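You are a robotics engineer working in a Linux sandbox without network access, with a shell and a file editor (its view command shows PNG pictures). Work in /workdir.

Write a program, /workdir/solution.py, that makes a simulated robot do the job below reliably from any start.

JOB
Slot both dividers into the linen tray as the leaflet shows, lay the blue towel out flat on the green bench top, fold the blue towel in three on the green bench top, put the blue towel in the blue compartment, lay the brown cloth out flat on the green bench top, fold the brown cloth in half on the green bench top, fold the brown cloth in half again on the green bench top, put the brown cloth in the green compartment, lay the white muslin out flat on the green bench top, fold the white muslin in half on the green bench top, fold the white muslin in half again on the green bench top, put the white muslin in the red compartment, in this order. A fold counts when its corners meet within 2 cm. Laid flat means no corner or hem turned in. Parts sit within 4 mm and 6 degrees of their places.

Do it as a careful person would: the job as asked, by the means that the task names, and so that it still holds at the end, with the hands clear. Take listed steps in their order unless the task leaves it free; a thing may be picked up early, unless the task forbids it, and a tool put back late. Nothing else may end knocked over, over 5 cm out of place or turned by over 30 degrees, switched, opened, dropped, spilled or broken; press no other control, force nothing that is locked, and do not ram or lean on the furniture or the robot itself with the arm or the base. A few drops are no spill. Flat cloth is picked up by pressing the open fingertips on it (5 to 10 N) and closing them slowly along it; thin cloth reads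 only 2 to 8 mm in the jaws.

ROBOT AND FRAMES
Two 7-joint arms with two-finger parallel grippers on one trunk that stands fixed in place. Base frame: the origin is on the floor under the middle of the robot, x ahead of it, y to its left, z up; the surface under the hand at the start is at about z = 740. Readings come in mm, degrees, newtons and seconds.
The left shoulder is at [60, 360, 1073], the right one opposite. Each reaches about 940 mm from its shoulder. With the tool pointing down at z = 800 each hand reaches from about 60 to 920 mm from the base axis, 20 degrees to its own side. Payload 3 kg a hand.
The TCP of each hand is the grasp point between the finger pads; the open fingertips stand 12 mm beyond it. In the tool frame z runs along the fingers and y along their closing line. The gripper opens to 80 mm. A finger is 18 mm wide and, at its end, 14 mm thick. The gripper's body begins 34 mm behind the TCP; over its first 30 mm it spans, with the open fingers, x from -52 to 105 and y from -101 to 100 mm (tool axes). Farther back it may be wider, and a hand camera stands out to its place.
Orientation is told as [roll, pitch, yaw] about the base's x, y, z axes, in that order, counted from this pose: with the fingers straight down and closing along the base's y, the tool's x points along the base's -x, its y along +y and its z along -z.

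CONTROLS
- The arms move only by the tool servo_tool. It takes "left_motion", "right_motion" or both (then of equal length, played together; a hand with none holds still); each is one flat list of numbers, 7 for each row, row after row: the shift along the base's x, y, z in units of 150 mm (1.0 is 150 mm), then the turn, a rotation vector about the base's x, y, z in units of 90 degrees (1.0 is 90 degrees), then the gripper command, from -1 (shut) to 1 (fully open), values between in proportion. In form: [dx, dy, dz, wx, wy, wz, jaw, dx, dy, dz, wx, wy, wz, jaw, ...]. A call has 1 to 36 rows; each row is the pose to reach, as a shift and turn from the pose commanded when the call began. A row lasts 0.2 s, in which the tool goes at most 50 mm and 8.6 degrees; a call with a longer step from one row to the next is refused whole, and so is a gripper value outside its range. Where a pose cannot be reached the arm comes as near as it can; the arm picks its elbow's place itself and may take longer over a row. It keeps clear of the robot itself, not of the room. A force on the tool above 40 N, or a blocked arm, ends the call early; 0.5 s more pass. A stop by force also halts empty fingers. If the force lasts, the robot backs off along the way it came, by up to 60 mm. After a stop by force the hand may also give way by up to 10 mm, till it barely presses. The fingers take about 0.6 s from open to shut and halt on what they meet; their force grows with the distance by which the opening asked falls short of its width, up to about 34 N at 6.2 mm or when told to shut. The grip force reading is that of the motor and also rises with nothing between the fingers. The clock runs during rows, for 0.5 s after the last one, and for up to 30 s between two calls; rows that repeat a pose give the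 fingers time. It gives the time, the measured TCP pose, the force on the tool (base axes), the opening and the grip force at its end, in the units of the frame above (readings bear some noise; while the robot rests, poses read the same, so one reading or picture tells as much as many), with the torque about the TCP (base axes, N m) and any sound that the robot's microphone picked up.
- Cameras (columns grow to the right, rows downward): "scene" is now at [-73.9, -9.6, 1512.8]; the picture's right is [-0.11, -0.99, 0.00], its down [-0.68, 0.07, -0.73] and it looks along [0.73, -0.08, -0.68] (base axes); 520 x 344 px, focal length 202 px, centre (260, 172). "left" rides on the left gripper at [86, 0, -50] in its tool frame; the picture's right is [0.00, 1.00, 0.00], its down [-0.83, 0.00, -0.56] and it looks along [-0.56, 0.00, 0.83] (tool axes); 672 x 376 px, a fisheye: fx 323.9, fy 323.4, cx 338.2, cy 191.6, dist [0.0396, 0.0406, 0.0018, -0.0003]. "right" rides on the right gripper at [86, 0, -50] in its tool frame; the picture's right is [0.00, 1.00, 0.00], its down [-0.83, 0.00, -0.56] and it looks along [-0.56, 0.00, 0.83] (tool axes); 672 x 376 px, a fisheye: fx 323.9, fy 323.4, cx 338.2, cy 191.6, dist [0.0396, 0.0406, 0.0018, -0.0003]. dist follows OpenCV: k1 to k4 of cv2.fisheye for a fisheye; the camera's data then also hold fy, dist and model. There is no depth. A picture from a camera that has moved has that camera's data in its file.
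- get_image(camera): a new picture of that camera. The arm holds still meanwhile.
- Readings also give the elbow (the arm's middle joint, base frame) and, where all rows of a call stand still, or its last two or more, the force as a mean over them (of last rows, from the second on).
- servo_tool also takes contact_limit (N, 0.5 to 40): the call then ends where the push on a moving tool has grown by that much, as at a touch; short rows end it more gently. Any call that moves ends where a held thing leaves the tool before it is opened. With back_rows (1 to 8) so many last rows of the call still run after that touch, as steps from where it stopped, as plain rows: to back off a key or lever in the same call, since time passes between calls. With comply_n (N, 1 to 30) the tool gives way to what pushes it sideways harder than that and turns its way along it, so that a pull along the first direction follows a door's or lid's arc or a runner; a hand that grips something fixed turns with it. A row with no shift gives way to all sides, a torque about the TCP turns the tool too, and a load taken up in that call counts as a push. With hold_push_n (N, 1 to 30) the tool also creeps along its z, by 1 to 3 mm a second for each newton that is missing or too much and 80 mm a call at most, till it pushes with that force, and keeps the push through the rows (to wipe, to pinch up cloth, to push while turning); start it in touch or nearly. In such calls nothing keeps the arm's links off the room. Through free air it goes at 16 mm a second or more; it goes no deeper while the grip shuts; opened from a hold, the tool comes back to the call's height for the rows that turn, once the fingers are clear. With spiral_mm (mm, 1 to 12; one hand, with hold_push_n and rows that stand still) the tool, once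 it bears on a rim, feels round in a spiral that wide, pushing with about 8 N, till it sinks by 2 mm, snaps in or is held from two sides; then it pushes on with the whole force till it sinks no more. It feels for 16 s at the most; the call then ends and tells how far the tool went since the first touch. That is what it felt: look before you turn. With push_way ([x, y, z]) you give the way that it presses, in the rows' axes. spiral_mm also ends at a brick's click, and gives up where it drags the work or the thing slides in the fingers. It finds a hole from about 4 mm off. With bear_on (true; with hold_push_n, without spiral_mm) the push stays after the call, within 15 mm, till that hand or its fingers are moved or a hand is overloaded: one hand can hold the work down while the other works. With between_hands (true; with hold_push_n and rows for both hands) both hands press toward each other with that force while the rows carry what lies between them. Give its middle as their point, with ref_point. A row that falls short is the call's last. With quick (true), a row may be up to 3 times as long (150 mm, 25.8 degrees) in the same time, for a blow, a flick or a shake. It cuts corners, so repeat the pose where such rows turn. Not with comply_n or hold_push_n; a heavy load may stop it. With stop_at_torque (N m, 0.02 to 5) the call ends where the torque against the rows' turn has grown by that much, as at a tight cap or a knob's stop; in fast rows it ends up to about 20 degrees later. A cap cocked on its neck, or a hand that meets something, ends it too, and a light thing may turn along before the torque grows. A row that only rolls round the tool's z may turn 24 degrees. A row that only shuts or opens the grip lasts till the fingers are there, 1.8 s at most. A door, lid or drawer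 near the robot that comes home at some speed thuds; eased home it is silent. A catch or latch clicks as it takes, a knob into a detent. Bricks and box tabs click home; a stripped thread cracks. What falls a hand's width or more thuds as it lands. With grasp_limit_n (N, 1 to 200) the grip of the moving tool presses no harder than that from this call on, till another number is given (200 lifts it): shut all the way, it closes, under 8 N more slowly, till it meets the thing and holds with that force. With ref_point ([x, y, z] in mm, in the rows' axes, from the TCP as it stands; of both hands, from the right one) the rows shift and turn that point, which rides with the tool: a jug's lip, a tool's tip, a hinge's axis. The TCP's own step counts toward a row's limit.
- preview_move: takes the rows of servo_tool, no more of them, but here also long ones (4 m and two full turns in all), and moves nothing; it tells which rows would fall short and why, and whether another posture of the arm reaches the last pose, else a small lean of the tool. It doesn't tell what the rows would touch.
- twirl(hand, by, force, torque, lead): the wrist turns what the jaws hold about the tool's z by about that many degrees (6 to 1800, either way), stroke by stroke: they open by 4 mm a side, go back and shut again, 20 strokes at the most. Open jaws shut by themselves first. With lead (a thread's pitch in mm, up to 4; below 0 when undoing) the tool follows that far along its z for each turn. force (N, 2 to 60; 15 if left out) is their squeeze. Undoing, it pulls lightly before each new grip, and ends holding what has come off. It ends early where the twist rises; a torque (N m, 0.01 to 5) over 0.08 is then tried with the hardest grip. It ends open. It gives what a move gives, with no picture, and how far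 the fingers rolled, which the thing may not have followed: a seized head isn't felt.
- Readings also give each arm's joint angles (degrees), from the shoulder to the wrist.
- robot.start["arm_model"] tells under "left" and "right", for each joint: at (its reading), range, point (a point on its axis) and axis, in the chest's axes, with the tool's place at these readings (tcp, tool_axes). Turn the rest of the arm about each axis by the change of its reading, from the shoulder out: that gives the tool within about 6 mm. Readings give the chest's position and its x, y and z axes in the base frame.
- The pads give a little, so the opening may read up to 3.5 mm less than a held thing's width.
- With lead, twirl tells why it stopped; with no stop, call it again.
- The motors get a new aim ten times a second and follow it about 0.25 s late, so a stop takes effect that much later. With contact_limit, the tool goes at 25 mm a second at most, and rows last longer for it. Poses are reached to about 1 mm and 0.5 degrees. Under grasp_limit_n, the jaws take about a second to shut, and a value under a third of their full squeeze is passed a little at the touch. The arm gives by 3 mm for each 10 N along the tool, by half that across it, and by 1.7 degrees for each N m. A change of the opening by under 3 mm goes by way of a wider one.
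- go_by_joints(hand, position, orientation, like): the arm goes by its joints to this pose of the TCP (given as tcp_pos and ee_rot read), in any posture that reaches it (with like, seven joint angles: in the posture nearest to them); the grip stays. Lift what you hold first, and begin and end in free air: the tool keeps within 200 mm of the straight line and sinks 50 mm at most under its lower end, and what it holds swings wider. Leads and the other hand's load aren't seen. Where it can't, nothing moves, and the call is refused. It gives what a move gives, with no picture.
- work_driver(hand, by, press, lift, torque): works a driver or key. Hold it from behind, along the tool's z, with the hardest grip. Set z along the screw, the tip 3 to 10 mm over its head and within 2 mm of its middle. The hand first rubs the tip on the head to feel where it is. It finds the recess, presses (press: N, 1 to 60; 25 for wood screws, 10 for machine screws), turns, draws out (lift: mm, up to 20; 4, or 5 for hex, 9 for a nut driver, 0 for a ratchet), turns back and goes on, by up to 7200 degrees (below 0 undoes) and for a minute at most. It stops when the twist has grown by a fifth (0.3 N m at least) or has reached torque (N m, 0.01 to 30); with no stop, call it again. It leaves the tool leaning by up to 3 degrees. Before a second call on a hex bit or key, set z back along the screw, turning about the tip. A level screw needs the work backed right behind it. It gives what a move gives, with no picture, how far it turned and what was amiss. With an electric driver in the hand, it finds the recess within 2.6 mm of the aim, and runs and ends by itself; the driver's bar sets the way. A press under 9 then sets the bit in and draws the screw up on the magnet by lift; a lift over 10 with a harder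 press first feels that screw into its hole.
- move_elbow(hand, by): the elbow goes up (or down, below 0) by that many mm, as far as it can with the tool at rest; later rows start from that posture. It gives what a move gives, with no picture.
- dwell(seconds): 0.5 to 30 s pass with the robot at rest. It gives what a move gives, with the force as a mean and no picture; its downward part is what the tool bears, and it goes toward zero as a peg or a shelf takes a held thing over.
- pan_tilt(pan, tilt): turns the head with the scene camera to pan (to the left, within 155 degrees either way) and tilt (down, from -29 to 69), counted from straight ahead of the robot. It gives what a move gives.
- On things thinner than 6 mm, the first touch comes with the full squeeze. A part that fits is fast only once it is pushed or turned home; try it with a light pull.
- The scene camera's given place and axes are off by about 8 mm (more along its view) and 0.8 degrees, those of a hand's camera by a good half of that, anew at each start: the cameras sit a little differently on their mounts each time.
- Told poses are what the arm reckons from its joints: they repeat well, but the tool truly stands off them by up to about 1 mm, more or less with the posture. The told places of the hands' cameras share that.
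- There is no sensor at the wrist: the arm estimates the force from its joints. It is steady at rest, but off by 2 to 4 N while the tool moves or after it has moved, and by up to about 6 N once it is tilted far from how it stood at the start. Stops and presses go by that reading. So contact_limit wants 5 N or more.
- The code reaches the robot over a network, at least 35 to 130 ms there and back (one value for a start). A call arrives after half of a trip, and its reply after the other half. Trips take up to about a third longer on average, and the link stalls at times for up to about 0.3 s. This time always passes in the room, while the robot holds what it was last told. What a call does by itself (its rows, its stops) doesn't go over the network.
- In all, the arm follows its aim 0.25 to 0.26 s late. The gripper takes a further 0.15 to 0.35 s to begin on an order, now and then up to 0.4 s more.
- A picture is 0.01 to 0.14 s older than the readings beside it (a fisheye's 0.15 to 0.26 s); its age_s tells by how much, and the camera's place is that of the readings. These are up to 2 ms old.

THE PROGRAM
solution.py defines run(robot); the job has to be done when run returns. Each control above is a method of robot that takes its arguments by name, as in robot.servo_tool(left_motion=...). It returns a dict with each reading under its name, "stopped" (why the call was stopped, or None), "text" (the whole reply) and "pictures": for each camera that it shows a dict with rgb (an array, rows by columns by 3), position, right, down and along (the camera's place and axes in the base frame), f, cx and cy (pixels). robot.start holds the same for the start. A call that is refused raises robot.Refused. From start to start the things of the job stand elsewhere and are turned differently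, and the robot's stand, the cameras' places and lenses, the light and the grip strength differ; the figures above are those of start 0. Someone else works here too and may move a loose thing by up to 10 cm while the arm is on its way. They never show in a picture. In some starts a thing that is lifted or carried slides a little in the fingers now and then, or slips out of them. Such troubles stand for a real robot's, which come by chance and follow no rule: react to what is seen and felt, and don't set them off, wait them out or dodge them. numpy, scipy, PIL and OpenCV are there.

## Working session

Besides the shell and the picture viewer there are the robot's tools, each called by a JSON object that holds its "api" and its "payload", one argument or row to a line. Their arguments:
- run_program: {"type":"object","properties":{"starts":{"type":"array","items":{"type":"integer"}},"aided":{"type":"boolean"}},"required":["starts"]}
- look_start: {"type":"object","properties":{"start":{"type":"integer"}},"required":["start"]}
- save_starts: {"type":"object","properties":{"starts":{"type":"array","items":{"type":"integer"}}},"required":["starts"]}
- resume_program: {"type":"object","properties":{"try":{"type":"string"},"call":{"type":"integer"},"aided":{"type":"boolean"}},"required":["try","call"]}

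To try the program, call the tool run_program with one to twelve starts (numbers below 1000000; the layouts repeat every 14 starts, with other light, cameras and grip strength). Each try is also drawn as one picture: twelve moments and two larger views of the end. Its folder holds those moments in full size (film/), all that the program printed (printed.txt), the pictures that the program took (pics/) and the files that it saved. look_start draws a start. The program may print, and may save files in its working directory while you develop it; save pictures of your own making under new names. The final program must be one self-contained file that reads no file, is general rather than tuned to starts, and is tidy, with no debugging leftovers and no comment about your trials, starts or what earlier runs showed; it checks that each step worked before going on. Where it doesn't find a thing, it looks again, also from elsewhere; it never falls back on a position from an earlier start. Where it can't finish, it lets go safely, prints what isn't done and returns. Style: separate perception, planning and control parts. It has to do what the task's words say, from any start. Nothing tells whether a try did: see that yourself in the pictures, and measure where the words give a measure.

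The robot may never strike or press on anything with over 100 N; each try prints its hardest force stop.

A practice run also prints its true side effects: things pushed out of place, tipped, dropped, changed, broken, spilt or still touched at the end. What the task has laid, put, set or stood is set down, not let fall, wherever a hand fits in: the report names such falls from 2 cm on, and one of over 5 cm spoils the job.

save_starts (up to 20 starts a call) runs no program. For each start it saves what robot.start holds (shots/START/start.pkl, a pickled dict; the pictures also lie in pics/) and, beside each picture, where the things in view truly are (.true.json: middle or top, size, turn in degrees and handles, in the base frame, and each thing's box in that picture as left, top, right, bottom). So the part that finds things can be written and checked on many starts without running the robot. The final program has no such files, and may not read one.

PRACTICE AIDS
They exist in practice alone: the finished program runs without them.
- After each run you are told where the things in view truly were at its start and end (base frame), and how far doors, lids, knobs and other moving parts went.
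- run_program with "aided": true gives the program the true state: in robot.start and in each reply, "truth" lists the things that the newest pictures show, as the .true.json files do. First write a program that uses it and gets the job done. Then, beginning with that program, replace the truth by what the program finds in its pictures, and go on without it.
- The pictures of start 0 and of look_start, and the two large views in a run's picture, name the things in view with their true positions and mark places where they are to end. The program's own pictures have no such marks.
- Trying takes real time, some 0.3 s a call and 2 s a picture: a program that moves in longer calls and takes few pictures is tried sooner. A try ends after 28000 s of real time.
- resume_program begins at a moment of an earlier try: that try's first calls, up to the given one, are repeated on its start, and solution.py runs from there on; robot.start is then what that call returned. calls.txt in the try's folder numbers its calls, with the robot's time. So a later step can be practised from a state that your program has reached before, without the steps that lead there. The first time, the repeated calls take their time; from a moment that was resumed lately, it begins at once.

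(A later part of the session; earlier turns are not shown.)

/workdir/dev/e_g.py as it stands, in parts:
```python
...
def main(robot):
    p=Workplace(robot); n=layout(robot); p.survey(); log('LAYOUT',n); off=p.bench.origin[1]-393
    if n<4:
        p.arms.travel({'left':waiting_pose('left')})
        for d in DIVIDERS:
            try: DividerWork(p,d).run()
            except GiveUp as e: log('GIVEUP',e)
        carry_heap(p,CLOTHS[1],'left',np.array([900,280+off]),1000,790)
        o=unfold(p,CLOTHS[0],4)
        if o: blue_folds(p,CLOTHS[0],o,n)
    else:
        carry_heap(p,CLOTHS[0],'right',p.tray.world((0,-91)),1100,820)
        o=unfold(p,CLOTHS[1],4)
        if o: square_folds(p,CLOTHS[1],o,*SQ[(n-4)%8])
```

```bash
cd /workdir/dev; cat p0_head.py p1_geom.py p3a_pose.py
```

```text
"""Fit the dividers into the linen tray, then spread, fold and stow three cloths.

Lengths are in mm, angles in degrees, forces in N; places are in the robot's base frame.
The file has four parts: geometry, perception, planning and control. The job follows them.
"""
import itertools
from dataclasses import dataclass, replace

import cv2
import numpy as np
from scipy import ndimage
from scipy.optimize import least_squares
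from scipy.spatial.transform import Rotation

# The robot
HANDS = ("left", "right")
SIDE = {"left": 1.0, "right": -1.0}
SHOULDER = {"left": np.array([60.0, 360.0, 1073.0]), "right": np.array([60.0, -360.0, 1073.0])}
WRIST_REACH, WRIST_BEHIND_TCP, WRIST_ASIDE = 715.0, 207.0, 88.0
WRIST_TURN = (-203.0, 113.0)
FINGERTIP, FULLY_OPEN = 12.0, 80.0
GRIPPER_UNDERSIDE = [(x, y, -34.0) for x, half in ((-52, 60), (0, 101), (105, 60)) for y in (-half, half)]
HAND_BALLS = np.array([(0, -70, -62, 36), (0, 70, -62, 36), (0, 0, -70, 52), (75, -35, -60, 36),
                       (75, 35, -60, 36), (0, 0, -140, 58), (0, 0, -215, 62)], float)
CAMERA_IN_TOOL, CAMERA_SQUINT = np.array([86.0, 0.0, -50.0]), 34.0

# The bench, the tray and its dividers
BENCH_Z, BENCH_WIDTH, BENCH_RIM = 740.0, 1176.0, 7.0
TRAY_HALF, TRAY_INNER_HALF = 186.0, 178.0
TRAY_FLOOR_Z, TRAY_RIM_Z = BENCH_Z + 6.0, BENCH_Z + 40.0
PATCH_NEAR, PATCH_FAR = 12.0, 171.0
COMPARTMENT_MIDDLE = 91.5
DIVIDER_THICKNESS, DIVIDER_HEIGHT = 10.0, 42.0


@dataclass(frozen=True)
class Divider:
    """A divider, its place in the tray's frame, and where along it the fingers may hold it."""
    name: str
    length: float
    place: tuple
    turn: float
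    holds: tuple


DIVIDERS = (Divider("long divider", 354.0, (0.0, 0.0), 0.0, (28.0, -28.0)),
            Divider("short divider", 171.0, (0.0, COMPARTMENT_MIDDLE), 90.0, (0, 25, -25, 45, -45)))


@dataclass(frozen=True)
class Cloth:
    """A cloth, its size, the layers that each fold makes, and its place in the tray's frame."""
    name: str
    colour: str
    size: tuple
    folds: tuple
    compartment: str
    place: tuple


CLOTHS = (Cloth("blue towel", "blue", (400.0, 300.0), (3,), "blue", (0.0, -COMPARTMENT_MIDDLE)),
          Cloth("brown cloth", "brown", (275.0, 275.0), (2, 2), "green",
                (COMPARTMENT_MIDDLE, COMPARTMENT_MIDDLE)),
          Cloth("white muslin", "white", (275.0, 275.0), (2, 2), "red",
                (-COMPARTMENT_MIDDLE, COMPARTMENT_MIDDLE)))
CLOTH_COLOURS = tuple(cloth.colour for cloth in CLOTHS)


# ----------------------------------------------------------------------------------------------
# Geometry
# ----------------------------------------------------------------------------------------------

UP = np.array([0.0, 0.0, 1.0])
FINGERS_DOWN = np.diag([-1.0, 1.0, -1.0])


def unit(v):
    v = np.asarray(v, float)
    return v / max(np.linalg.norm(v), 1e-9)


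def heading(degrees):
    return np.array([np.cos(np.radians(degrees)), np.sin(np.radians(degrees))])


def bearing(v):
    return float(np.degrees(np.arctan2(v[1], v[0])))


def left_of(v):
    return np.array([-v[1], v[0]])


def wrap(angle, period=360.0):
    return (angle + period / 2) % period - period / 2


def dist(a, b):
    return float(np.linalg.norm(np.asarray(a, float) - np.asarray(b, float)))


def at_height(xy, z):
    xy = np.asarray(xy, float)
    return np.concatenate([xy[..., :2], np.full(xy.shape[:-1] + (1,), z)], axis=-1)


def rotation(vector_degrees):
    return Rotation.from_rotvec(np.asarray(vector_degrees, float), degrees=True).as_matrix()


def fit_line(points):
    """The middle of the points, and their direction from the first toward the last."""
    middle = points.mean(axis=0)
    direction = np.linalg.svd(points - middle, full_matrices=False)[2][0]
    return middle, direction if direction @ (points[-1] - points[0]) >= 0 else -direction


@dataclass
class Frame:
    """A place and a turn in the plane of the bench."""
    origin: np.ndarray
    yaw: float

    def world(self, local):
        local, x = np.asarray(local, float), heading(self.yaw)
        return self.origin + local[..., :1] * x + local[..., 1:2] * left_of(x)

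    def local(self, world):
        x = heading(self.yaw)
        return (np.asarray(world, float)[..., :2] - self.origin) @ np.array([x, left_of(x)]).T


# ----------------------------------------------------------------------------------------------
# Planning
# ----------------------------------------------------------------------------------------------

@dataclass(frozen=True, eq=False)
class Pose:
    """A hand's pose and opening.

    At yaw 0 the fingers close along y and the camera is on the robot's side of them. `lean` is
    the level direction in which the fingers point; its length is their angle from the vertical.
    """
    position: np.ndarray
    yaw: float = 0.0
    lean: tuple = (0.0, 0.0)
    opening: float = FULLY_OPEN

    @classmethod
    def from_vector(cls, v):
        return cls(np.array(v[:3]), float(v[3]), np.array(v[4:6]), float(v[6]))

    @classmethod
    def from_axes(cls, position, axes, near_yaw, opening):
        fingers = axes[:, 2]
        lean = unit(fingers[:2]) * np.degrees(np.arccos(np.clip(-fingers[2], -1, 1)))
        upright = rotation([-lean[1], lean[0], 0.0]) @ axes
        yaw = near_yaw + wrap(bearing(-upright[:, 0]) - near_yaw)
        return cls(np.array(position, float), yaw, lean, opening)

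    @property
    def vector(self):
        return np.concatenate([self.position, [self.yaw], self.lean, [self.opening]])

    @property
    def axes(self):
        return rotation([self.lean[1], -self.lean[0], 0]) @ rotation([0, 0, self.yaw]) @ FINGERS_DOWN

    @property
    def xy(self):
        return np.asarray(self.position[:2], float)

    def but(self, **changes):
        return replace(self, **changes)

    def toward(self, other, share):
        return Pose.from_vector(self.vector + share * (other.vector - self.vector))

    def at_z(self, z):
        return self.but(position=at_height(self.position, z))

    def shifted(self, xy=(0.0, 0.0), up=0.0):
        return self.but(position=self.position + np.append(xy, up))


def in_reach(hand, pose, margin=0.0):
    fingers = pose.axes[:, 2]
    to_shoulder = SHOULDER[hand] - pose.position + WRIST_BEHIND_TCP * fingers
    along = to_shoulder @ fingers
    across = np.linalg.norm(to_shoulder - along * fingers)
    return np.hypot(along, across - WRIST_ASIDE) <= WRIST_REACH - margin


def leant_to_reach(hand, pose, direction=None, most=45.0, margin=0.0):
    """The pose with the least extra lean that brings it within reach, or None."""
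    direction = unit(pose.xy - SHOULDER[hand][:2] if direction is None else direction)
    for angle in np.arange(0.0, most + 0.1, 2.5):
        leant = pose.but(lean=pose.lean + angle * direction)
        if in_reach(hand, leant, margin):
            return leant
    return None


def drawn_into_reach(hand, pose):
    """The pose, moved level toward the shoulder as far as need be."""
    step = 5.0 * unit(SHOULDER[hand][:2] - pose.xy)
    moved = (pose.shifted(i * step) for i in range(80))
    return next((p for p in moved if in_reach(hand, p, margin=3.0)), pose)


def yaw_range(hand, xy):
    """The least and the greatest yaw that the wrist allows at a place."""
    return np.sort(bearing(xy - SHOULDER[hand][:2]) + SIDE[hand] * np.array(WRIST_TURN))


def jaw_yaws(hand, xy, yaw):
    """The usable yaws that close the fingers along the same line as `yaw`."""
    low, high = yaw_range(hand, xy)
    return [float(y) for y in wrap(yaw, 180.0) + np.arange(-360, 361, 180) if low <= y <= high]


def jaw_yaw(hand, xy, yaw, liked):
    return min(jaw_yaws(hand, xy, yaw), key=lambda y: abs(y - liked))


def underside(pose):
    """The corners of the gripper's body on the fingers' side."""
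    return pose.position + np.array(GRIPPER_UNDERSIDE) @ pose.axes.T


def clearance(poses):
    """The least distance between the two hands."""
    left, right = (poses[hand].position + HAND_BALLS[:, :3] @ poses[hand].axes.T for hand in HANDS)
    radii = HAND_BALLS[:, 3]
    return (np.linalg.norm(left[:, None] - right, axis=2) - radii[:, None] - radii).min()


def kept_apart(poses, margin=45.0):
    """The two poses, moved away from each other as far as need be."""
    step = 6.0 * unit(poses["left"].xy - poses["right"].xy + [0.0, 1.0])
    for _ in range(40):
        if clearance(poses) >= margin:
            break
        poses = {hand: drawn_into_reach(hand, pose.shifted(SIDE[hand] * step))
                 for hand, pose in poses.items()}
    return poses


def together(steps):
    """A list of poses by hand, as paths by hand."""
    return {hand: [step[hand] for step in steps] for hand in steps[0]}


def route(starts, goals, height):
    """Steps for both hands that keep them apart, and no lower than `height` on the way."""
    def raised(poses):
        return {hand: drawn_into_reach(hand, pose.at_z(max(pose.position[2], height)))
                for hand, pose in poses.items()}

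    first, last = raised(starts), raised(goals)
    way = [{hand: first[hand].toward(last[hand], share).but(opening=goals[hand].opening)
            for hand in HANDS} for share in np.linspace(0, 1, 8)]
    if min(map(clearance, way)) < 45:
        way = [kept_apart(step) for step in way]
    else:
        way = [way[-1]]
    steps = [first] + way + [last, goals]
    return [step for before, step in zip([starts] + steps, steps)
            if any(dist(before[hand].vector, step[hand].vector) > 1 for hand in HANDS)] or [goals]


def camera_pose(place, yaw, tilt):
    """The pose that puts the hand's camera there, looking `tilt` ahead of straight down."""
    pose = Pose(np.zeros(3), yaw, (tilt - CAMERA_SQUINT) * heading(yaw))
    return pose.but(position=np.asarray(place, float) - pose.axes @ CAMERA_IN_TOOL)


def survey_poses(tray, bench):
    """Pairs of poses from which the cameras see the tray and the bench's edges from many sides."""
    left = [((60, -370), 1100, -50, 34), ((100, -270), 1050, 100, 34), ((100, -90), 1050, -75, 34)]
    right = [((-55, 245), 1030, -80, 34), ((-15, -165), 1040, 90, 29), ((45, 55), 1060, 150, 34)]
    return [{"left": camera_pose(at_height(bench.world(l[0]), l[1]), *l[2:]),
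             "right": camera_pose(at_height(tray.world(r[0]), r[1]), *r[2:])}
            for l, r in zip(left[::-1], right)]


def pose_above(xy, height, divider):
    """The right hand's pose for looking straight down, the picture's width along a divider."""
    return camera_pose(at_height(xy, BENCH_Z + height), 90.0 + divider.turn, 5.0)


def pose_beside(tray):
    """The right hand's pose for looking into the tray from over the red compartment's corner."""
    return camera_pose(at_height(tray.world((-130, 160)), BENCH_Z + 330), tray.yaw - 30, 30.0)


def divider_grasp(divider, frame):
    """The right hand's pose for taking a standing divider, or None.

    Where the divider is far, the hand leans across it; the fingers then tip it to their faces.
    """
    yaw = jaw_yaw("right", frame.origin, frame.yaw, 180.0 - divider.turn)
    across = left_of(heading(yaw))
    across *= np.sign(across @ (frame.origin - SHOULDER["right"][:2]))
    grasps = []
    for offset in divider.holds:
        upright = Pose(at_height(frame.origin + offset * heading(yaw), BENCH_Z + 33), yaw, opening=42.0)
        grasps.append(leant_to_reach("right", upright, across, most=32.5))
    return min(filter(None, grasps), key=lambda grasp: np.linalg.norm(grasp.lean), default=None)


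def divider_seat(divider, frame, grasp, tray):
    """The pose in which the divider, taken from `frame` by `grasp`, stands in its slots."""
    yaw = jaw_yaw("right", tray.world(divider.place), tray.yaw + divider.turn, grasp.yaw)
    xy = tray.world(divider.place) + (grasp.xy - frame.origin) @ heading(grasp.yaw) * heading(yaw)
    return Pose(at_height(xy, grasp.position[2] + TRAY_FLOOR_Z - BENCH_Z), yaw, opening=0.0)


def insertion_path(divider, seat, tray):
    """From over the slots to where both ends of the divider are level between the walls.

    The divider is hardly shorter than the gap. So one end is dipped in first and slid along
    till it nudges its wall: the long divider's heavier end, the short one's at the long divider.
    """
    first = unit(tray.origin - seat.xy) @ heading(seat.yaw) > 0
    ahead = heading(seat.yaw) * (1.0 if first else -1.0)
    rim = TRAY_RIM_Z - TRAY_FLOOR_Z + (4.0 if divider.turn else 1.0)
    marks = ((-3.0, rim + 22, 3.2), (-3.0, rim, 3.2), (5.3, rim, 3.2), (2.4, rim, 0.0))
    return [seat.shifted(along * ahead, up).but(lean=-tilt * ahead) for along, up, tilt in marks]
```

```bash
cd /workdir/dev; cat p3b_cloth.py p4a_arms.py harness.py build.sh
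```

```text
def overview_poses(middle_y=0.0):
    return {hand: camera_pose((660, middle_y + 150 * SIDE[hand], 1220), 0.0, 18.0) for hand in HANDS}


def waiting_pose(hand):
    """Where a hand keeps out of the other's way."""
    return camera_pose((500, 540 * SIDE[hand], 1200), 0.0, 18.0)


def fingertip_depth(pose):
    """How far the lowest edge of the fingertips lies below the TCP."""
    lean = np.radians(np.linalg.norm(pose.lean))
    return FINGERTIP * np.cos(lean) + 9.0 * np.sin(lean)


def pinch_options(hand, xy, yaw, opening, play=0, floor=BENCH_Z):
    """(Awkwardness, pose) for the ways to set both fingertips on a spot, closing across `yaw`.

    The closing line may be turned by `play` degrees. For far spots the hand leans across it.
    """
    options = []
    for turn in np.arange(-play, play + 1, 15.0):
        for usable in jaw_yaws(hand, xy, yaw + turn):
            ahead = heading(usable) * np.sign(heading(usable) @ (xy - SHOULDER[hand][:2]))
            upright = Pose(at_height(xy, floor + FINGERTIP), usable, opening=opening)
            pose = leant_to_reach(hand, upright, ahead, most=40.0, margin=2.0)
            if pose:
                pose = pose.at_z(floor + fingertip_depth(pose))
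                if underside(pose)[:, 2].min() > floor + 6:
                    options.append((np.linalg.norm(pose.lean) / 25 + abs(turn) / 45, pose))
    return options


def best_pinch(options, liked):
    """Of such options, the pose that is least awkward and needs least turning from `liked`."""
    return min(options, key=lambda o: o[0] + abs(o[1].yaw - liked) / 900, default=(0, None))[1]


def reaching(hand, pose):
    """The pose with the lean that it needs, else moved toward the shoulder; clear of the bench."""
    pose = (leant_to_reach(hand, pose, most=45.0, margin=2.0)
            or drawn_into_reach(hand, pose.but(lean=42.0 * unit(pose.xy - SHOULDER[hand][:2]))))
    return pose.shifted(up=max(BENCH_Z + 7 - underside(pose)[:, 2].min(), 0.0))


@dataclass(frozen=True, eq=False)
class Span:
    """Two hands with a cloth between them. `turn` is the left hand's bearing from the right."""
    middle: np.ndarray
    turn: float
    gap: float
    yaws: np.ndarray

    @classmethod
    def of(cls, poses):
        left, right = poses["left"], poses["right"]
        return cls((left.position + right.position) / 2, 90.0 + wrap(bearing(left.xy - right.xy) - 90.0),
                   dist(left.xy, right.xy), np.array([left.yaw, right.yaw]))

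    def but(self, **changes):
        return replace(self, **changes)

    def at(self, x, y, height):
        return self.but(middle=np.array([x, y, BENCH_Z + height]))

    def toward(self, other, share):
        return Span(*(a + share * (b - a) for a, b in zip(vars(self).values(), vars(other).values())))

    def upright(self):
        half = np.append(heading(self.turn) * self.gap / 2, 0.0)
        return {hand: Pose(self.middle + SIDE[hand] * half, yaw, opening=0.0)
                for hand, yaw in zip(HANDS, self.yaws)}

    def poses(self):
        return {hand: reaching(hand, pose) for hand, pose in self.upright().items()}


def corner_pinches(hand, tip, way):
    """(Awkwardness, pose, the hem's bearing) for pinching up the hem that leaves a tip one way round."""
    hem, angle = tip.edges[way], np.radians(np.clip(tip.angle, 50, 130))
    along = np.clip((18 + 20 * np.cos(angle)) / np.sin(angle), 8, 36)
    xy = tip.xy - 3.0 * tip.inward + along * hem + 20.0 * way * left_of(hem)
    return pinch_options(hand, xy, bearing(hem), 44.0, play=45)


@dataclass(frozen=True, eq=False)
class HemGrip:
    """A pinch for each hand at the ends of a hem. `side` is 1 if the cloth lies before the hem."""
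    pinches: dict
    side: float
    awkwardness: float

    @classmethod
    def plan(cls, tips, middle):
        """Plan for a tip in each hand, of a cloth with this middle; None if the hands cannot."""
        apart = tips["left"].xy - tips["right"].xy
        turn = 90.0 + wrap(bearing(apart) - 90.0)
        if not -15 < turn < 195:
            return None
        side = 1.0 if (middle - tips["right"].xy) @ left_of(apart) > 0 else -1.0
        options = []
        for hand in HANDS:
            way, chord = -side * SIDE[hand], turn - 90.0 - 90.0 * SIDE[hand]
            outward = chord + wrap(bearing(tips[hand].edges[way]) - chord)
            options.append([(cost, pose) for cost, pose in corner_pinches(hand, tips[hand], way)
                            if abs(pose.yaw - outward) < 50])
        grips = [cls(dict(zip(HANDS, (left, right))), side, a + b)
                 for (a, left), (b, right) in itertools.product(*options)]
        grips.sort(key=lambda grip: grip.awkwardness)
        return next((grip for grip in grips if clearance(grip.pinches) > 8), None)


def level_span(xy, height, turn, gap):
    """A span whose fingers close across it, with the cameras on the outer sides."""
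    return Span(at_height(xy, BENCH_Z + height), turn, gap, np.array([turn - 180.0, turn]))


def lifting_path(pinches, hanging):
    """From the pinches to a span from which the cloth hangs."""
    start = Span.of(pinches)
    raised = start.at(*start.middle[:2], 130)
    clear = {hand: pose.shifted(up=45).but(opening=0.0) for hand, pose in pinches.items()}
    return [clear] + [raised.toward(hanging, share).poses() for share in np.linspace(0, 1, 6)]


def laying_path(ends, way, drop, extra=30.0):
    """Brush the lower hem of a hanging cloth on the bench, then draw the cloth out to `ends`."""
    marks = [(drop + extra + 20, drop + 14, 0.0)]
    marks += [((drop + extra - 10) * (1 - share), (drop - 12) * (1 - share) ** 0.9, share)
              for share in np.linspace(0, 1, 7)]
    return [{hand: reaching(hand, end.shifted(-behind * way).but(lean=np.multiply(end.lean, share))
                            .at_z(max(BENCH_Z + FINGERTIP + height, end.position[2])))
             for hand, end in ends.items()} for behind, height, share in marks]


# ----------------------------------------------------------------------------------------------
# Control
# ----------------------------------------------------------------------------------------------

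# Paces, as the most mm and degrees in one row
FAST, BRISK, GENTLE, SLOW, CREEP = (90.0, 16.0), (46.0, 8.0), (25.0, 6.0), (12.0, 4.0), (3.0, 1.2)
ROWS_PER_CALL = 36


class Setback(Exception):
    """A try at a step went wrong; the step may be tried again."""


class GiveUp(Exception):
    """A step cannot be done."""


class Arms:
    """Moves the hands, and keeps their poses and readings."""

    def __init__(self, robot):
        self.robot = robot
        self.pose = {hand: Pose(np.zeros(3), 70.0, opening=min(robot.start[f"{hand}_grip_width"],
                                                               FULLY_OPEN)) for hand in HANDS}
        self._read(robot.start, self.pose)

    def _read(self, reply, asked):
        self.readings = reply
        for hand, pose in {**self.pose, **asked}.items():
            turn = Rotation.from_euler("xyz", reply[f"{hand}_ee_rot"], degrees=True).as_matrix()
            self.pose[hand] = Pose.from_axes(reply[f"{hand}_tcp_pos"], turn @ FINGERS_DOWN,
                                             pose.yaw, pose.opening)

    def width(self, hand):
        return self.readings[f"{hand}_grip_width"]

    def squeeze(self, hand):
        return self.readings[f"{hand}_finger_force"]

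    def _rows(self, paths, pace, settle):
        """The paths cut into rows: an array of rows by hands by pose vectors."""
        last, rows = np.array([self.pose[hand].vector for hand in paths]), []
        for poses in zip(*paths.values()):
            goal = np.array([pose.vector for pose in poses])
            last[:, 6] = goal[:, 6]
            change = goal - last
            shift = np.linalg.norm(change[:, :3], axis=1).max()
            turn = np.linalg.norm(change[:, 3:6], axis=1).max() * 1.02
            count = max(int(np.ceil(max(shift / pace[0], turn / pace[1]))), 1)
            rows += [last + change * (i + 1) / count for i in range(count)]
            last = goal
        return np.array(rows + [last] * settle)

    def _motion(self, hand, vectors):
        start, numbers = self.pose[hand], []
        for pose in map(Pose.from_vector, vectors):
            turn = Rotation.from_matrix(pose.axes @ start.axes.T).as_rotvec(degrees=True)
            numbers += [*(pose.position - start.position) / 150, *turn / 90,
                        np.clip(2 * pose.opening / FULLY_OPEN - 1, -1, 1)]
        return [float(n) for n in numbers]

    def follow(self, paths, pace=BRISK, settle=0, **options):
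        """Lead hands through their lists of poses together. Gives why they stopped, or None."""
        rows = self._rows(paths, pace, settle)
        if pace is FAST:
            options["quick"] = True
        while len(rows):
            turned = np.abs(rows[:, :, 3] - [self.pose[hand].yaw for hand in paths]).max(axis=1)
            count = min([ROWS_PER_CALL, len(rows), *np.flatnonzero(turned > 160)[:1] + 1])
            part, rows = rows[:count], rows[count:]
            motions = {f"{hand}_motion": self._motion(hand, part[:, i]) for i, hand in enumerate(paths)}
            reply = self.robot.servo_tool(**motions, **options)
            self._read(reply, {hand: Pose.from_vector(part[-1, i]) for i, hand in enumerate(paths)})
            if reply["stopped"]:
                return reply["stopped"]
        return None

    def go(self, paths, pace=BRISK, settle=0):
        """Like follow, for moves that should meet nothing and arrive."""
        stopped = self.follow(paths, pace, settle)
        if stopped:
            raise Setback(stopped)
        for hand, path in paths.items():
            if dist(self.pose[hand].position, path[-1].position) > 12:
                raise Setback(f"the {hand} hand fell short")

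    def set_openings(self, openings):
        """Work the fingers where the hands stand; `openings` gives each hand's successive widths."""
        return self.follow({hand: [self.pose[hand].but(opening=w) for w in widths]
                            for hand, widths in openings.items()})

    def shut(self, hands):
        """Shut the fingers hard. Where they stall, easing off a little frees them."""
        self.set_openings({hand: [0.0] for hand in hands})
        for _ in range(2):
            weak = [hand for hand in hands if self.squeeze(hand) < 15 and self.width(hand) > 0.5]
            if weak:
                self.set_openings({hand: [self.width(hand) + 1.5, 0.0] for hand in weak})

    def travel(self, goals, height=BENCH_Z + 150):
        """Take empty hands to their goals, going no lower than `height` between them."""
        self.go(together(route(dict(self.pose), {**self.pose, **goals}, height)), FAST, settle=2)

    def let_go(self):
        """Open the hands where they are and raise them."""
        low = {hand: pose for hand, pose in self.pose.items() if pose.position[2] < BENCH_Z + 140}
        self.follow({hand: [pose.shifted(up=3).but(opening=max(pose.opening, 40.0))] * 2
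                     for hand, pose in self.pose.items()})
        if low:
            self.follow({hand: [self.pose[hand].at_z(BENCH_Z + 150)] for hand in low})


class Eyes:
    """Takes the hand cameras' pictures."""

    def __init__(self, robot, arms):
        self.robot, self.arms = robot, arms
        self.cameras = {hand: Camera() for hand in HANDS}

    def view(self, hand):
        picture = self.robot.get_image(camera=hand)["pictures"][hand]
        return View(picture, self.cameras[hand], self.arms.width(hand))

    def views_from(self, poses):
        self.arms.travel({hand: drawn_into_reach(hand, pose) for hand, pose in poses.items()})
        return {hand: self.view(hand) for hand in poses}
import builtins, time as _time, traceback
_log = open('log.txt', 'w'); _T = {}; _S = dict(n=0, t=0.0, w=_time.time())
np.set_printoptions(precision=1, suppress=True, linewidth=220)
def log(*a):
    builtins.print(f"[{_S['n']:3d} {_S['t']:5.0f}s w{_time.time()-_S['w']:5.0f}]", *a, file=_log); _log.flush()
def truth(name, key=None):
    t = _T.get(name)
    if t is None: return None
    if key: return np.array(t[key])
    if 'own_corners' in t: return (np.array(t['own_corners']).astype(int).tolist(), t.get('lies_open'), t.get('top_z'))
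    return {k: t[k] for k in ('centre', 'yaw', 'tilt') if k in t}
class Spy:
    def __init__(s, r): s._r = r; s.start = r.start; s.Refused = r.Refused; s._t(r.start)
    def _t(s, r):
        tr = r.get('truth')
        if tr is not None:
            for t in (tr['things'] if isinstance(tr, dict) else tr): _T[t['name']] = t
    def __getattr__(s, name):
        f = getattr(s._r, name)
        def g(**k):
            try: r = f(**k)
            except s.Refused as e:
                log('REFUSED', name, e); raise
            _S['n'] += 1; s._t(r)
            if name == 'get_image':
                if _T: builtins.print(_S['n'], k['camera'], __import__('json').dumps({n: t for n, t in _T.items() if 'own_corners' in t or 'divider' in n}), file=_tl); _tl.flush()
            elif 't' in r:
                _S['t'] = r['t']
                hs = [h for h in HANDS if h + '_motion' in k]
                builtins.print(f"   . {_S['n']:3d} {r['t']:6.1f}", name if name != 'servo_tool' else len(k[hs[0] + '_motion']) // 7, {a: b for a, b in k.items() if 'motion' not in a} or '',
                    *[f"{h[0]}{np.array(r[h+'_tcp_pos'])}{np.array(r[h+'_ee_rot']).round()} F{np.array(r[h+'_ft_force']).round()} w{r[h+'_grip_width']} g{r[h+'_finger_force']:.0f}" for h in hs], ('STOP ' + r['stopped'][:110]) if r['stopped'] else '', file=_log); _log.flush()
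            return r
        return g
_tl = open('truth.txt', 'w')
def run(robot):
    try: main(Spy(robot))
    except Exception:
        log(traceback.format_exc()); builtins.print(traceback.format_exc()[-600:])
    log('END')
#!/bin/bash
# build.sh EXPERIMENT.py  -> development build;  build.sh final -> clean file
cd /workdir/dev
if [ "$1" = final ]; then cat p[0-9]*.py | grep -v '# DEV$' > ../solution.py
else (cat p[0-9]*.py | sed 's/^def run(robot)/def main(robot)/'; cat harness.py; cat "$@" </dev/null) > ../solution.py; fi
python3 -m py_compile ../solution.py && wc -l ../solution.py
```

```bash
cd /workdir/dev; cat p5a_job.py p2c_cloth.py
```

```text
# ----------------------------------------------------------------------------------------------
# The job
# ----------------------------------------------------------------------------------------------

class Workplace:
    """The robot, and where the bench and the tray stand."""

    def __init__(self, robot):
        self.arms = Arms(robot)
        self.eyes = Eyes(robot, self.arms)
        self.tray = self.bench = self.clear_spot = None

    def survey(self):
        """Find the bench and the tray, and learn how the cameras sit on the hands."""
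        for x, aside, tilt in ((600, 0, 20), (520, 120, 28), (600, -120, 20)):
            first = self.eyes.views_from({"left": camera_pose((x, 200 + aside, 1200), 0, tilt),
                                          "right": camera_pose((x, -400 - aside, 1200), 0, tilt)})
            for hand, view in first.items():
                self.eyes.cameras[hand].learn_cast(view)
            tray, bench = spot_tray(first["right"]), spot_bench(first["left"])
            if tray and bench:
                break
        else:
            raise GiveUp("the tray or the bench is not to be seen")
        views = list(first.values())
        for poses in survey_poses(tray, bench):
            views += self.eyes.views_from(poses).values()
        self.tray, self.bench, error = calibrate(views, list(self.eyes.cameras.values()), tray, bench)
        log("survey", self.tray, self.bench, error, [c.mount for c in self.eyes.cameras.values()])  # DEV
        __import__("pickle").dump((self.tray.__dict__, self.bench.__dict__, {h: c.__dict__ for h, c in self.eyes.cameras.items()}), open("cal.pkl", "wb"))  # DEV
        if error > 1.0:
            raise Setback("the views of the tray do not agree")

    def view_from(self, pose):
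        return self.eyes.views_from({"right": pose})["right"]

    def look_at_tray(self, pose):
        """Bring the tray's frame up to date, and give the view."""
        view = self.view_from(pose)
        tray = fit_frame(self.tray, lambda frame, search: match_tray(view, frame, search), 60)
        if tray is None:
            wide = self.view_from(camera_pose(at_height(self.tray.origin, BENCH_Z + 430), 180.0, 5.0))
            self.tray = find_tray(wide) or self.tray
            view = self.view_from(pose)
            tray = fit_frame(self.tray, lambda frame, search: match_tray(view, frame, search), 30)
        self.tray = tray or self.tray
        log("tray", self.tray, truth("linen tray"))  # DEV
        return view


def persist(step, tries, recover):
    """Run a step till it meets no setback."""
    for _ in range(tries):
        try:
            return step()
        except Setback as setback:
            last = setback
            log("SETBACK", setback)  # DEV
            recover()
    raise GiveUp(str(last))


class DividerWork:
    """Takes one divider from the bench and slots it into the tray."""

    def __init__(self, place, divider):
        self.place, self.arms, self.divider = place, place.arms, divider
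        self.handled, self.heights = False, itertools.cycle((240, 275))

    def run(self):
        persist(self.try_once, 6, self.arms.let_go)

    def is_seated(self):
        place = self.place
        return sits_in_slots(place.look_at_tray(pose_beside(place.tray)), self.divider, place.tray)

    def try_once(self):
        place, divider = self.place, self.divider
        if self.handled and self.is_seated():
            return
        rough = self.search()
        place.look_at_tray(pose_above(place.tray.world(divider.place), 240, divider))
        view = place.view_from(pose_above(rough.origin, next(self.heights), divider))
        frame = find_divider(view, divider, place.tray, place.bench)
        log("fine", frame, truth(self.divider.name))  # DEV
        if frame is None:
            raise Setback(f"the {divider.name} is no longer where it was")
        place.clear_spot = place.clear_spot or frame
        self.handled = True
        self.insert(frame, self.take(frame))
        if not self.is_seated():
            raise Setback(f"the {divider.name} does not sit in its slots")
        log("SEATED", truth(divider.name))  # DEV

    def search(self):
        place = self.place
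        for local in ((30 + self.divider.turn, 300), (100, 500), (-50, 330), (100, 700)):
            view = place.view_from(pose_above(place.tray.world(local), 380, self.divider))
            rough = spot_divider([view], self.divider, place.tray, place.bench)
            log("rough", rough)  # DEV
            if rough:
                return rough
        raise Setback(f"the {self.divider.name} is not to be seen standing on the bench")

    def take(self, frame):
        grasp = divider_grasp(self.divider, frame)
        if grasp is None:
            raise GiveUp(f"the {self.divider.name} is out of reach")
        above = grasp.but(position=grasp.position - 50 * grasp.axes[:, 2])
        self.arms.travel({"right": above}, BENCH_Z + 100)
        if self.arms.follow({"right": [grasp]}, GENTLE, settle=1, contact_limit=15):
            raise Setback(f"the fingers came down on something beside the {self.divider.name}")
        self.arms.shut(["right"])
        if not 6 < self.arms.width("right") < 13:
            raise Setback(f"the fingers missed the {self.divider.name}")
        return grasp.but(opening=0.0)

    def insert(self, frame, grasp):
        arms, tray = self.arms, self.place.tray
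        seat = divider_seat(self.divider, frame, grasp, tray)
        over, *entering = insertion_path(self.divider, seat, tray)
        lifted = grasp.but(position=grasp.position - 20 * grasp.axes[:, 2]).at_z(over.position[2])
        arms.go({"right": [lifted, over]}, settle=1)
        arms.follow({"right": entering}, CREEP, settle=1, contact_limit=14)
        log("entered", arms.pose["right"].position - entering[-1].position)  # DEV

        def short():
            return arms.pose["right"].position[2] > seat.position[2] + 4

        arms.follow({"right": [entering[-1].at_z(seat.position[2] - 8)]}, SLOW, contact_limit=8)
        log("sunk", arms.pose["right"].position - seat.position)  # DEV
        if short():
            arms.follow({"right": [arms.pose["right"]]}, settle=3, hold_push_n=12, spiral_mm=4)
            log("spiral", arms.pose["right"].position - seat.position)  # DEV
        if short():
            self.put_back(over.position[2] + 10, grasp.position[2])
            raise Setback(f"the {self.divider.name} did not find its slots")
        arms.set_openings({"right": [36.0]})
        arms.go({"right": [arms.pose["right"].shifted(up=60)]})

    def put_back(self, clear, standing):
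        """Stand the divider where the long one stood; pressing it down also levels it."""
        arms, spot = self.arms, self.place.clear_spot
        yaw = jaw_yaw("right", spot.origin, spot.yaw, arms.pose["right"].yaw)
        back = drawn_into_reach("right", Pose(at_height(spot.origin, standing), yaw, opening=0.0))
        arms.go({"right": [arms.pose["right"].at_z(clear), back.at_z(clear), back.shifted(up=28)]})
        arms.follow({"right": [back.shifted(up=-6)]}, SLOW, contact_limit=18)


@dataclass(eq=False)
class Tip:
    """A place where a cloth's outline juts out. It may be a corner, or the end of a fold."""
    xy: np.ndarray
    index: int
    inward: np.ndarray
    edges: dict
    angle: float
    bluntness: float
    runs: tuple
    mottle: float
    parallax: float
    chance: float = 0.0


def colour_share(view, points, colour):
    """How fully each point shows the cloth's colour rather than the bench's or another cloth's."""
    rgb, shown = view.sample(points)
    rgb = cv2.GaussianBlur(rgb, (0, 0), 0.7)
    tints, own = view.tint(rgb), np.array(TINT[colour])
    share = np.clip(tints @ own / (own @ own), 0.0, 1.0)
    rivals = np.min([np.linalg.norm(tints - TINT[other], axis=-1) * (1.6 if other == "white" else 1.0)
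                     for other in CLOTH_COLOURS if other != colour], axis=0)
    mine = np.linalg.norm(tints - share[..., None] * own, axis=-1)
    share[rivals < mine * (1.6 if colour == "white" else 1.0)] = 0.0
    return share, shown, rgb.sum(axis=-1)


class Outline:
    """What a cloth covers of a level surface, as far as all views agree on it."""
    STEP = 2.0

    def __init__(self, grid, mask, shares, brightness):
        self.grid, self.mask, self.shares, self.brightness = grid, mask, shares, brightness
        self.area = mask.sum() * grid.step ** 2
        self.middle = grid.xy[mask].mean(axis=0)
        self.depth = ndimage.distance_transform_edt(mask) * grid.step
        self.rim = self._trace_rim()

    @classmethod
    def find(cls, views, colour, grid, allowed, z=BENCH_Z + 1):
        shares, shown, brightness = zip(*(colour_share(v, grid.points(z), colour) for v in views))
        shares = [np.where(seen, share, 1.0) for share, seen in zip(shares, shown)]
        covered = (np.min(shares, axis=0) > 0.45) & np.any(shown, axis=0) & allowed
        cores = blobs(opened(covered, 7), 3000 / grid.step ** 2)
        if not cores:
            return None
        mask = ndimage.binary_dilation(cores[0], iterations=8, mask=opened(covered, 2) | cores[0])
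        mask = ndimage.binary_fill_holes(mask)
        middle = at_height(grid.xy[mask].mean(axis=0), z)
        nearest = np.argmin([dist(view.position, middle) for view in views])
        return cls(grid, mask, shares, brightness[nearest])

    def _trace_rim(self):
        """Evenly spaced points round the cloth, anticlockwise."""
        fine = cv2.resize(self.mask.astype(np.float32), None, fx=3, fy=3, interpolation=cv2.INTER_LINEAR)
        contours = cv2.findContours((fine > 0.4).astype(np.uint8), cv2.RETR_EXTERNAL,
                                    cv2.CHAIN_APPROX_NONE)[0]
        cells = max(contours, key=len)[:, 0, ::-1].astype(float)
        points = self.grid.first + ndimage.gaussian_filter1d(cells - 1, 2.5, axis=0,
                                                             mode="wrap") * self.grid.step / 3
        closed = np.vstack([points, points[:1]])
        along = np.append(0.0, np.cumsum(np.linalg.norm(np.diff(closed, axis=0), axis=1)))
        steps = np.arange(0.0, along[-1] - self.STEP / 2, self.STEP)
        return np.stack([np.interp(steps, along, closed[:, k]) for k in (0, 1)], axis=1)

    def stretch(self, index, first, last):
        """The rim's points from `first` to `last` mm on from a point of it."""
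        way = 1 if last >= first else -1
        offsets = np.arange(round(first / self.STEP), round(last / self.STEP) + way, way)
        return self.rim[(index + offsets) % len(self.rim)]

    def straight_run(self, index, way, tolerance=2.5):
        """How far the rim runs straight on from a point."""
        length = 16.0
        while length < 420:
            points = self.stretch(index, 6 * way, (length + 6) * way)
            if np.abs((points - points[0]) @ left_of(unit(points[-1] - points[0]))).max() > tolerance:
                break
            length += 6
        return length

    def tips(self):
        ahead, behind = (np.roll(self.rim, k, axis=0) - self.rim for k in (-9, 9))
        turn = 180 - np.degrees(np.arctan2(ahead[:, 0] * behind[:, 1] - ahead[:, 1] * behind[:, 0],
                                           np.sum(ahead * behind, axis=1))) % 360
        peaks = (turn == ndimage.maximum_filter1d(turn, 19, mode="wrap")) & (turn > 28)
        return [self._tip(index) for index in np.flatnonzero(peaks)]

    def _tip(self, index):
        (a, u), (b, v) = (fit_line(self.stretch(index, 6 * way, 30 * way)) for way in (1, -1))
        inward = unit(left_of(u) - left_of(v)) if u @ v < 0 else unit(u + v)
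        xy = self.rim[index]
        bluntness = (abs((xy - a) @ left_of(u)) + abs((xy - b) @ left_of(v))) / 2
        near = np.linalg.norm(self.grid.xy - xy, axis=-1) < 45
        inside = self.brightness[near & (self.depth > 4.5)]
        mottle = inside.std() / inside.mean() if len(inside) > 5 else 1.0
        disputed = near & (np.ptp(self.shares, axis=0) > 0.5)
        return Tip(xy, index, inward, {1: u, -1: v}, float(np.degrees(np.arccos(np.clip(u @ v, -1, 1)))), bluntness,
                   (self.straight_run(index, 1), self.straight_run(index, -1)), mottle,
                   disputed.sum() * self.grid.step ** 2 / 90)

    def box(self):
        """The smallest rectangle round the cloth: its frame, x along the longer side, and its size."""
        middle, size, turn = cv2.minAreaRect(self.rim.astype(np.float32))
        turn += 90.0 if size[1] > size[0] else 0.0
        return Frame(np.array(middle), wrap(turn, 180.0)), np.array(sorted(size, reverse=True))


def find_cloth(views, colour, tray, bench):
    """The outline of a cloth that lies on the bench, or None."""
    grid = Grid(500, 1080, -500, 560, 2.0)
    on_bench = bench.local(grid.xy)
    allowed = ((on_bench[..., 0] > 2) & (on_bench[..., 1] < -2)
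               & (np.abs(tray.local(grid.xy)).max(axis=-1) > TRAY_HALF + 4))
    return Outline.find(views, colour, grid, allowed)
```

```bash
cd /workdir/dev; sed -i 's/o=unfold(p,CLOTHS\[1\],4)/o=unfold(p,CLOTHS[1],6)/' e_g.py; ./build.sh e_g.py
```

```text
1479 ../solution.py
```

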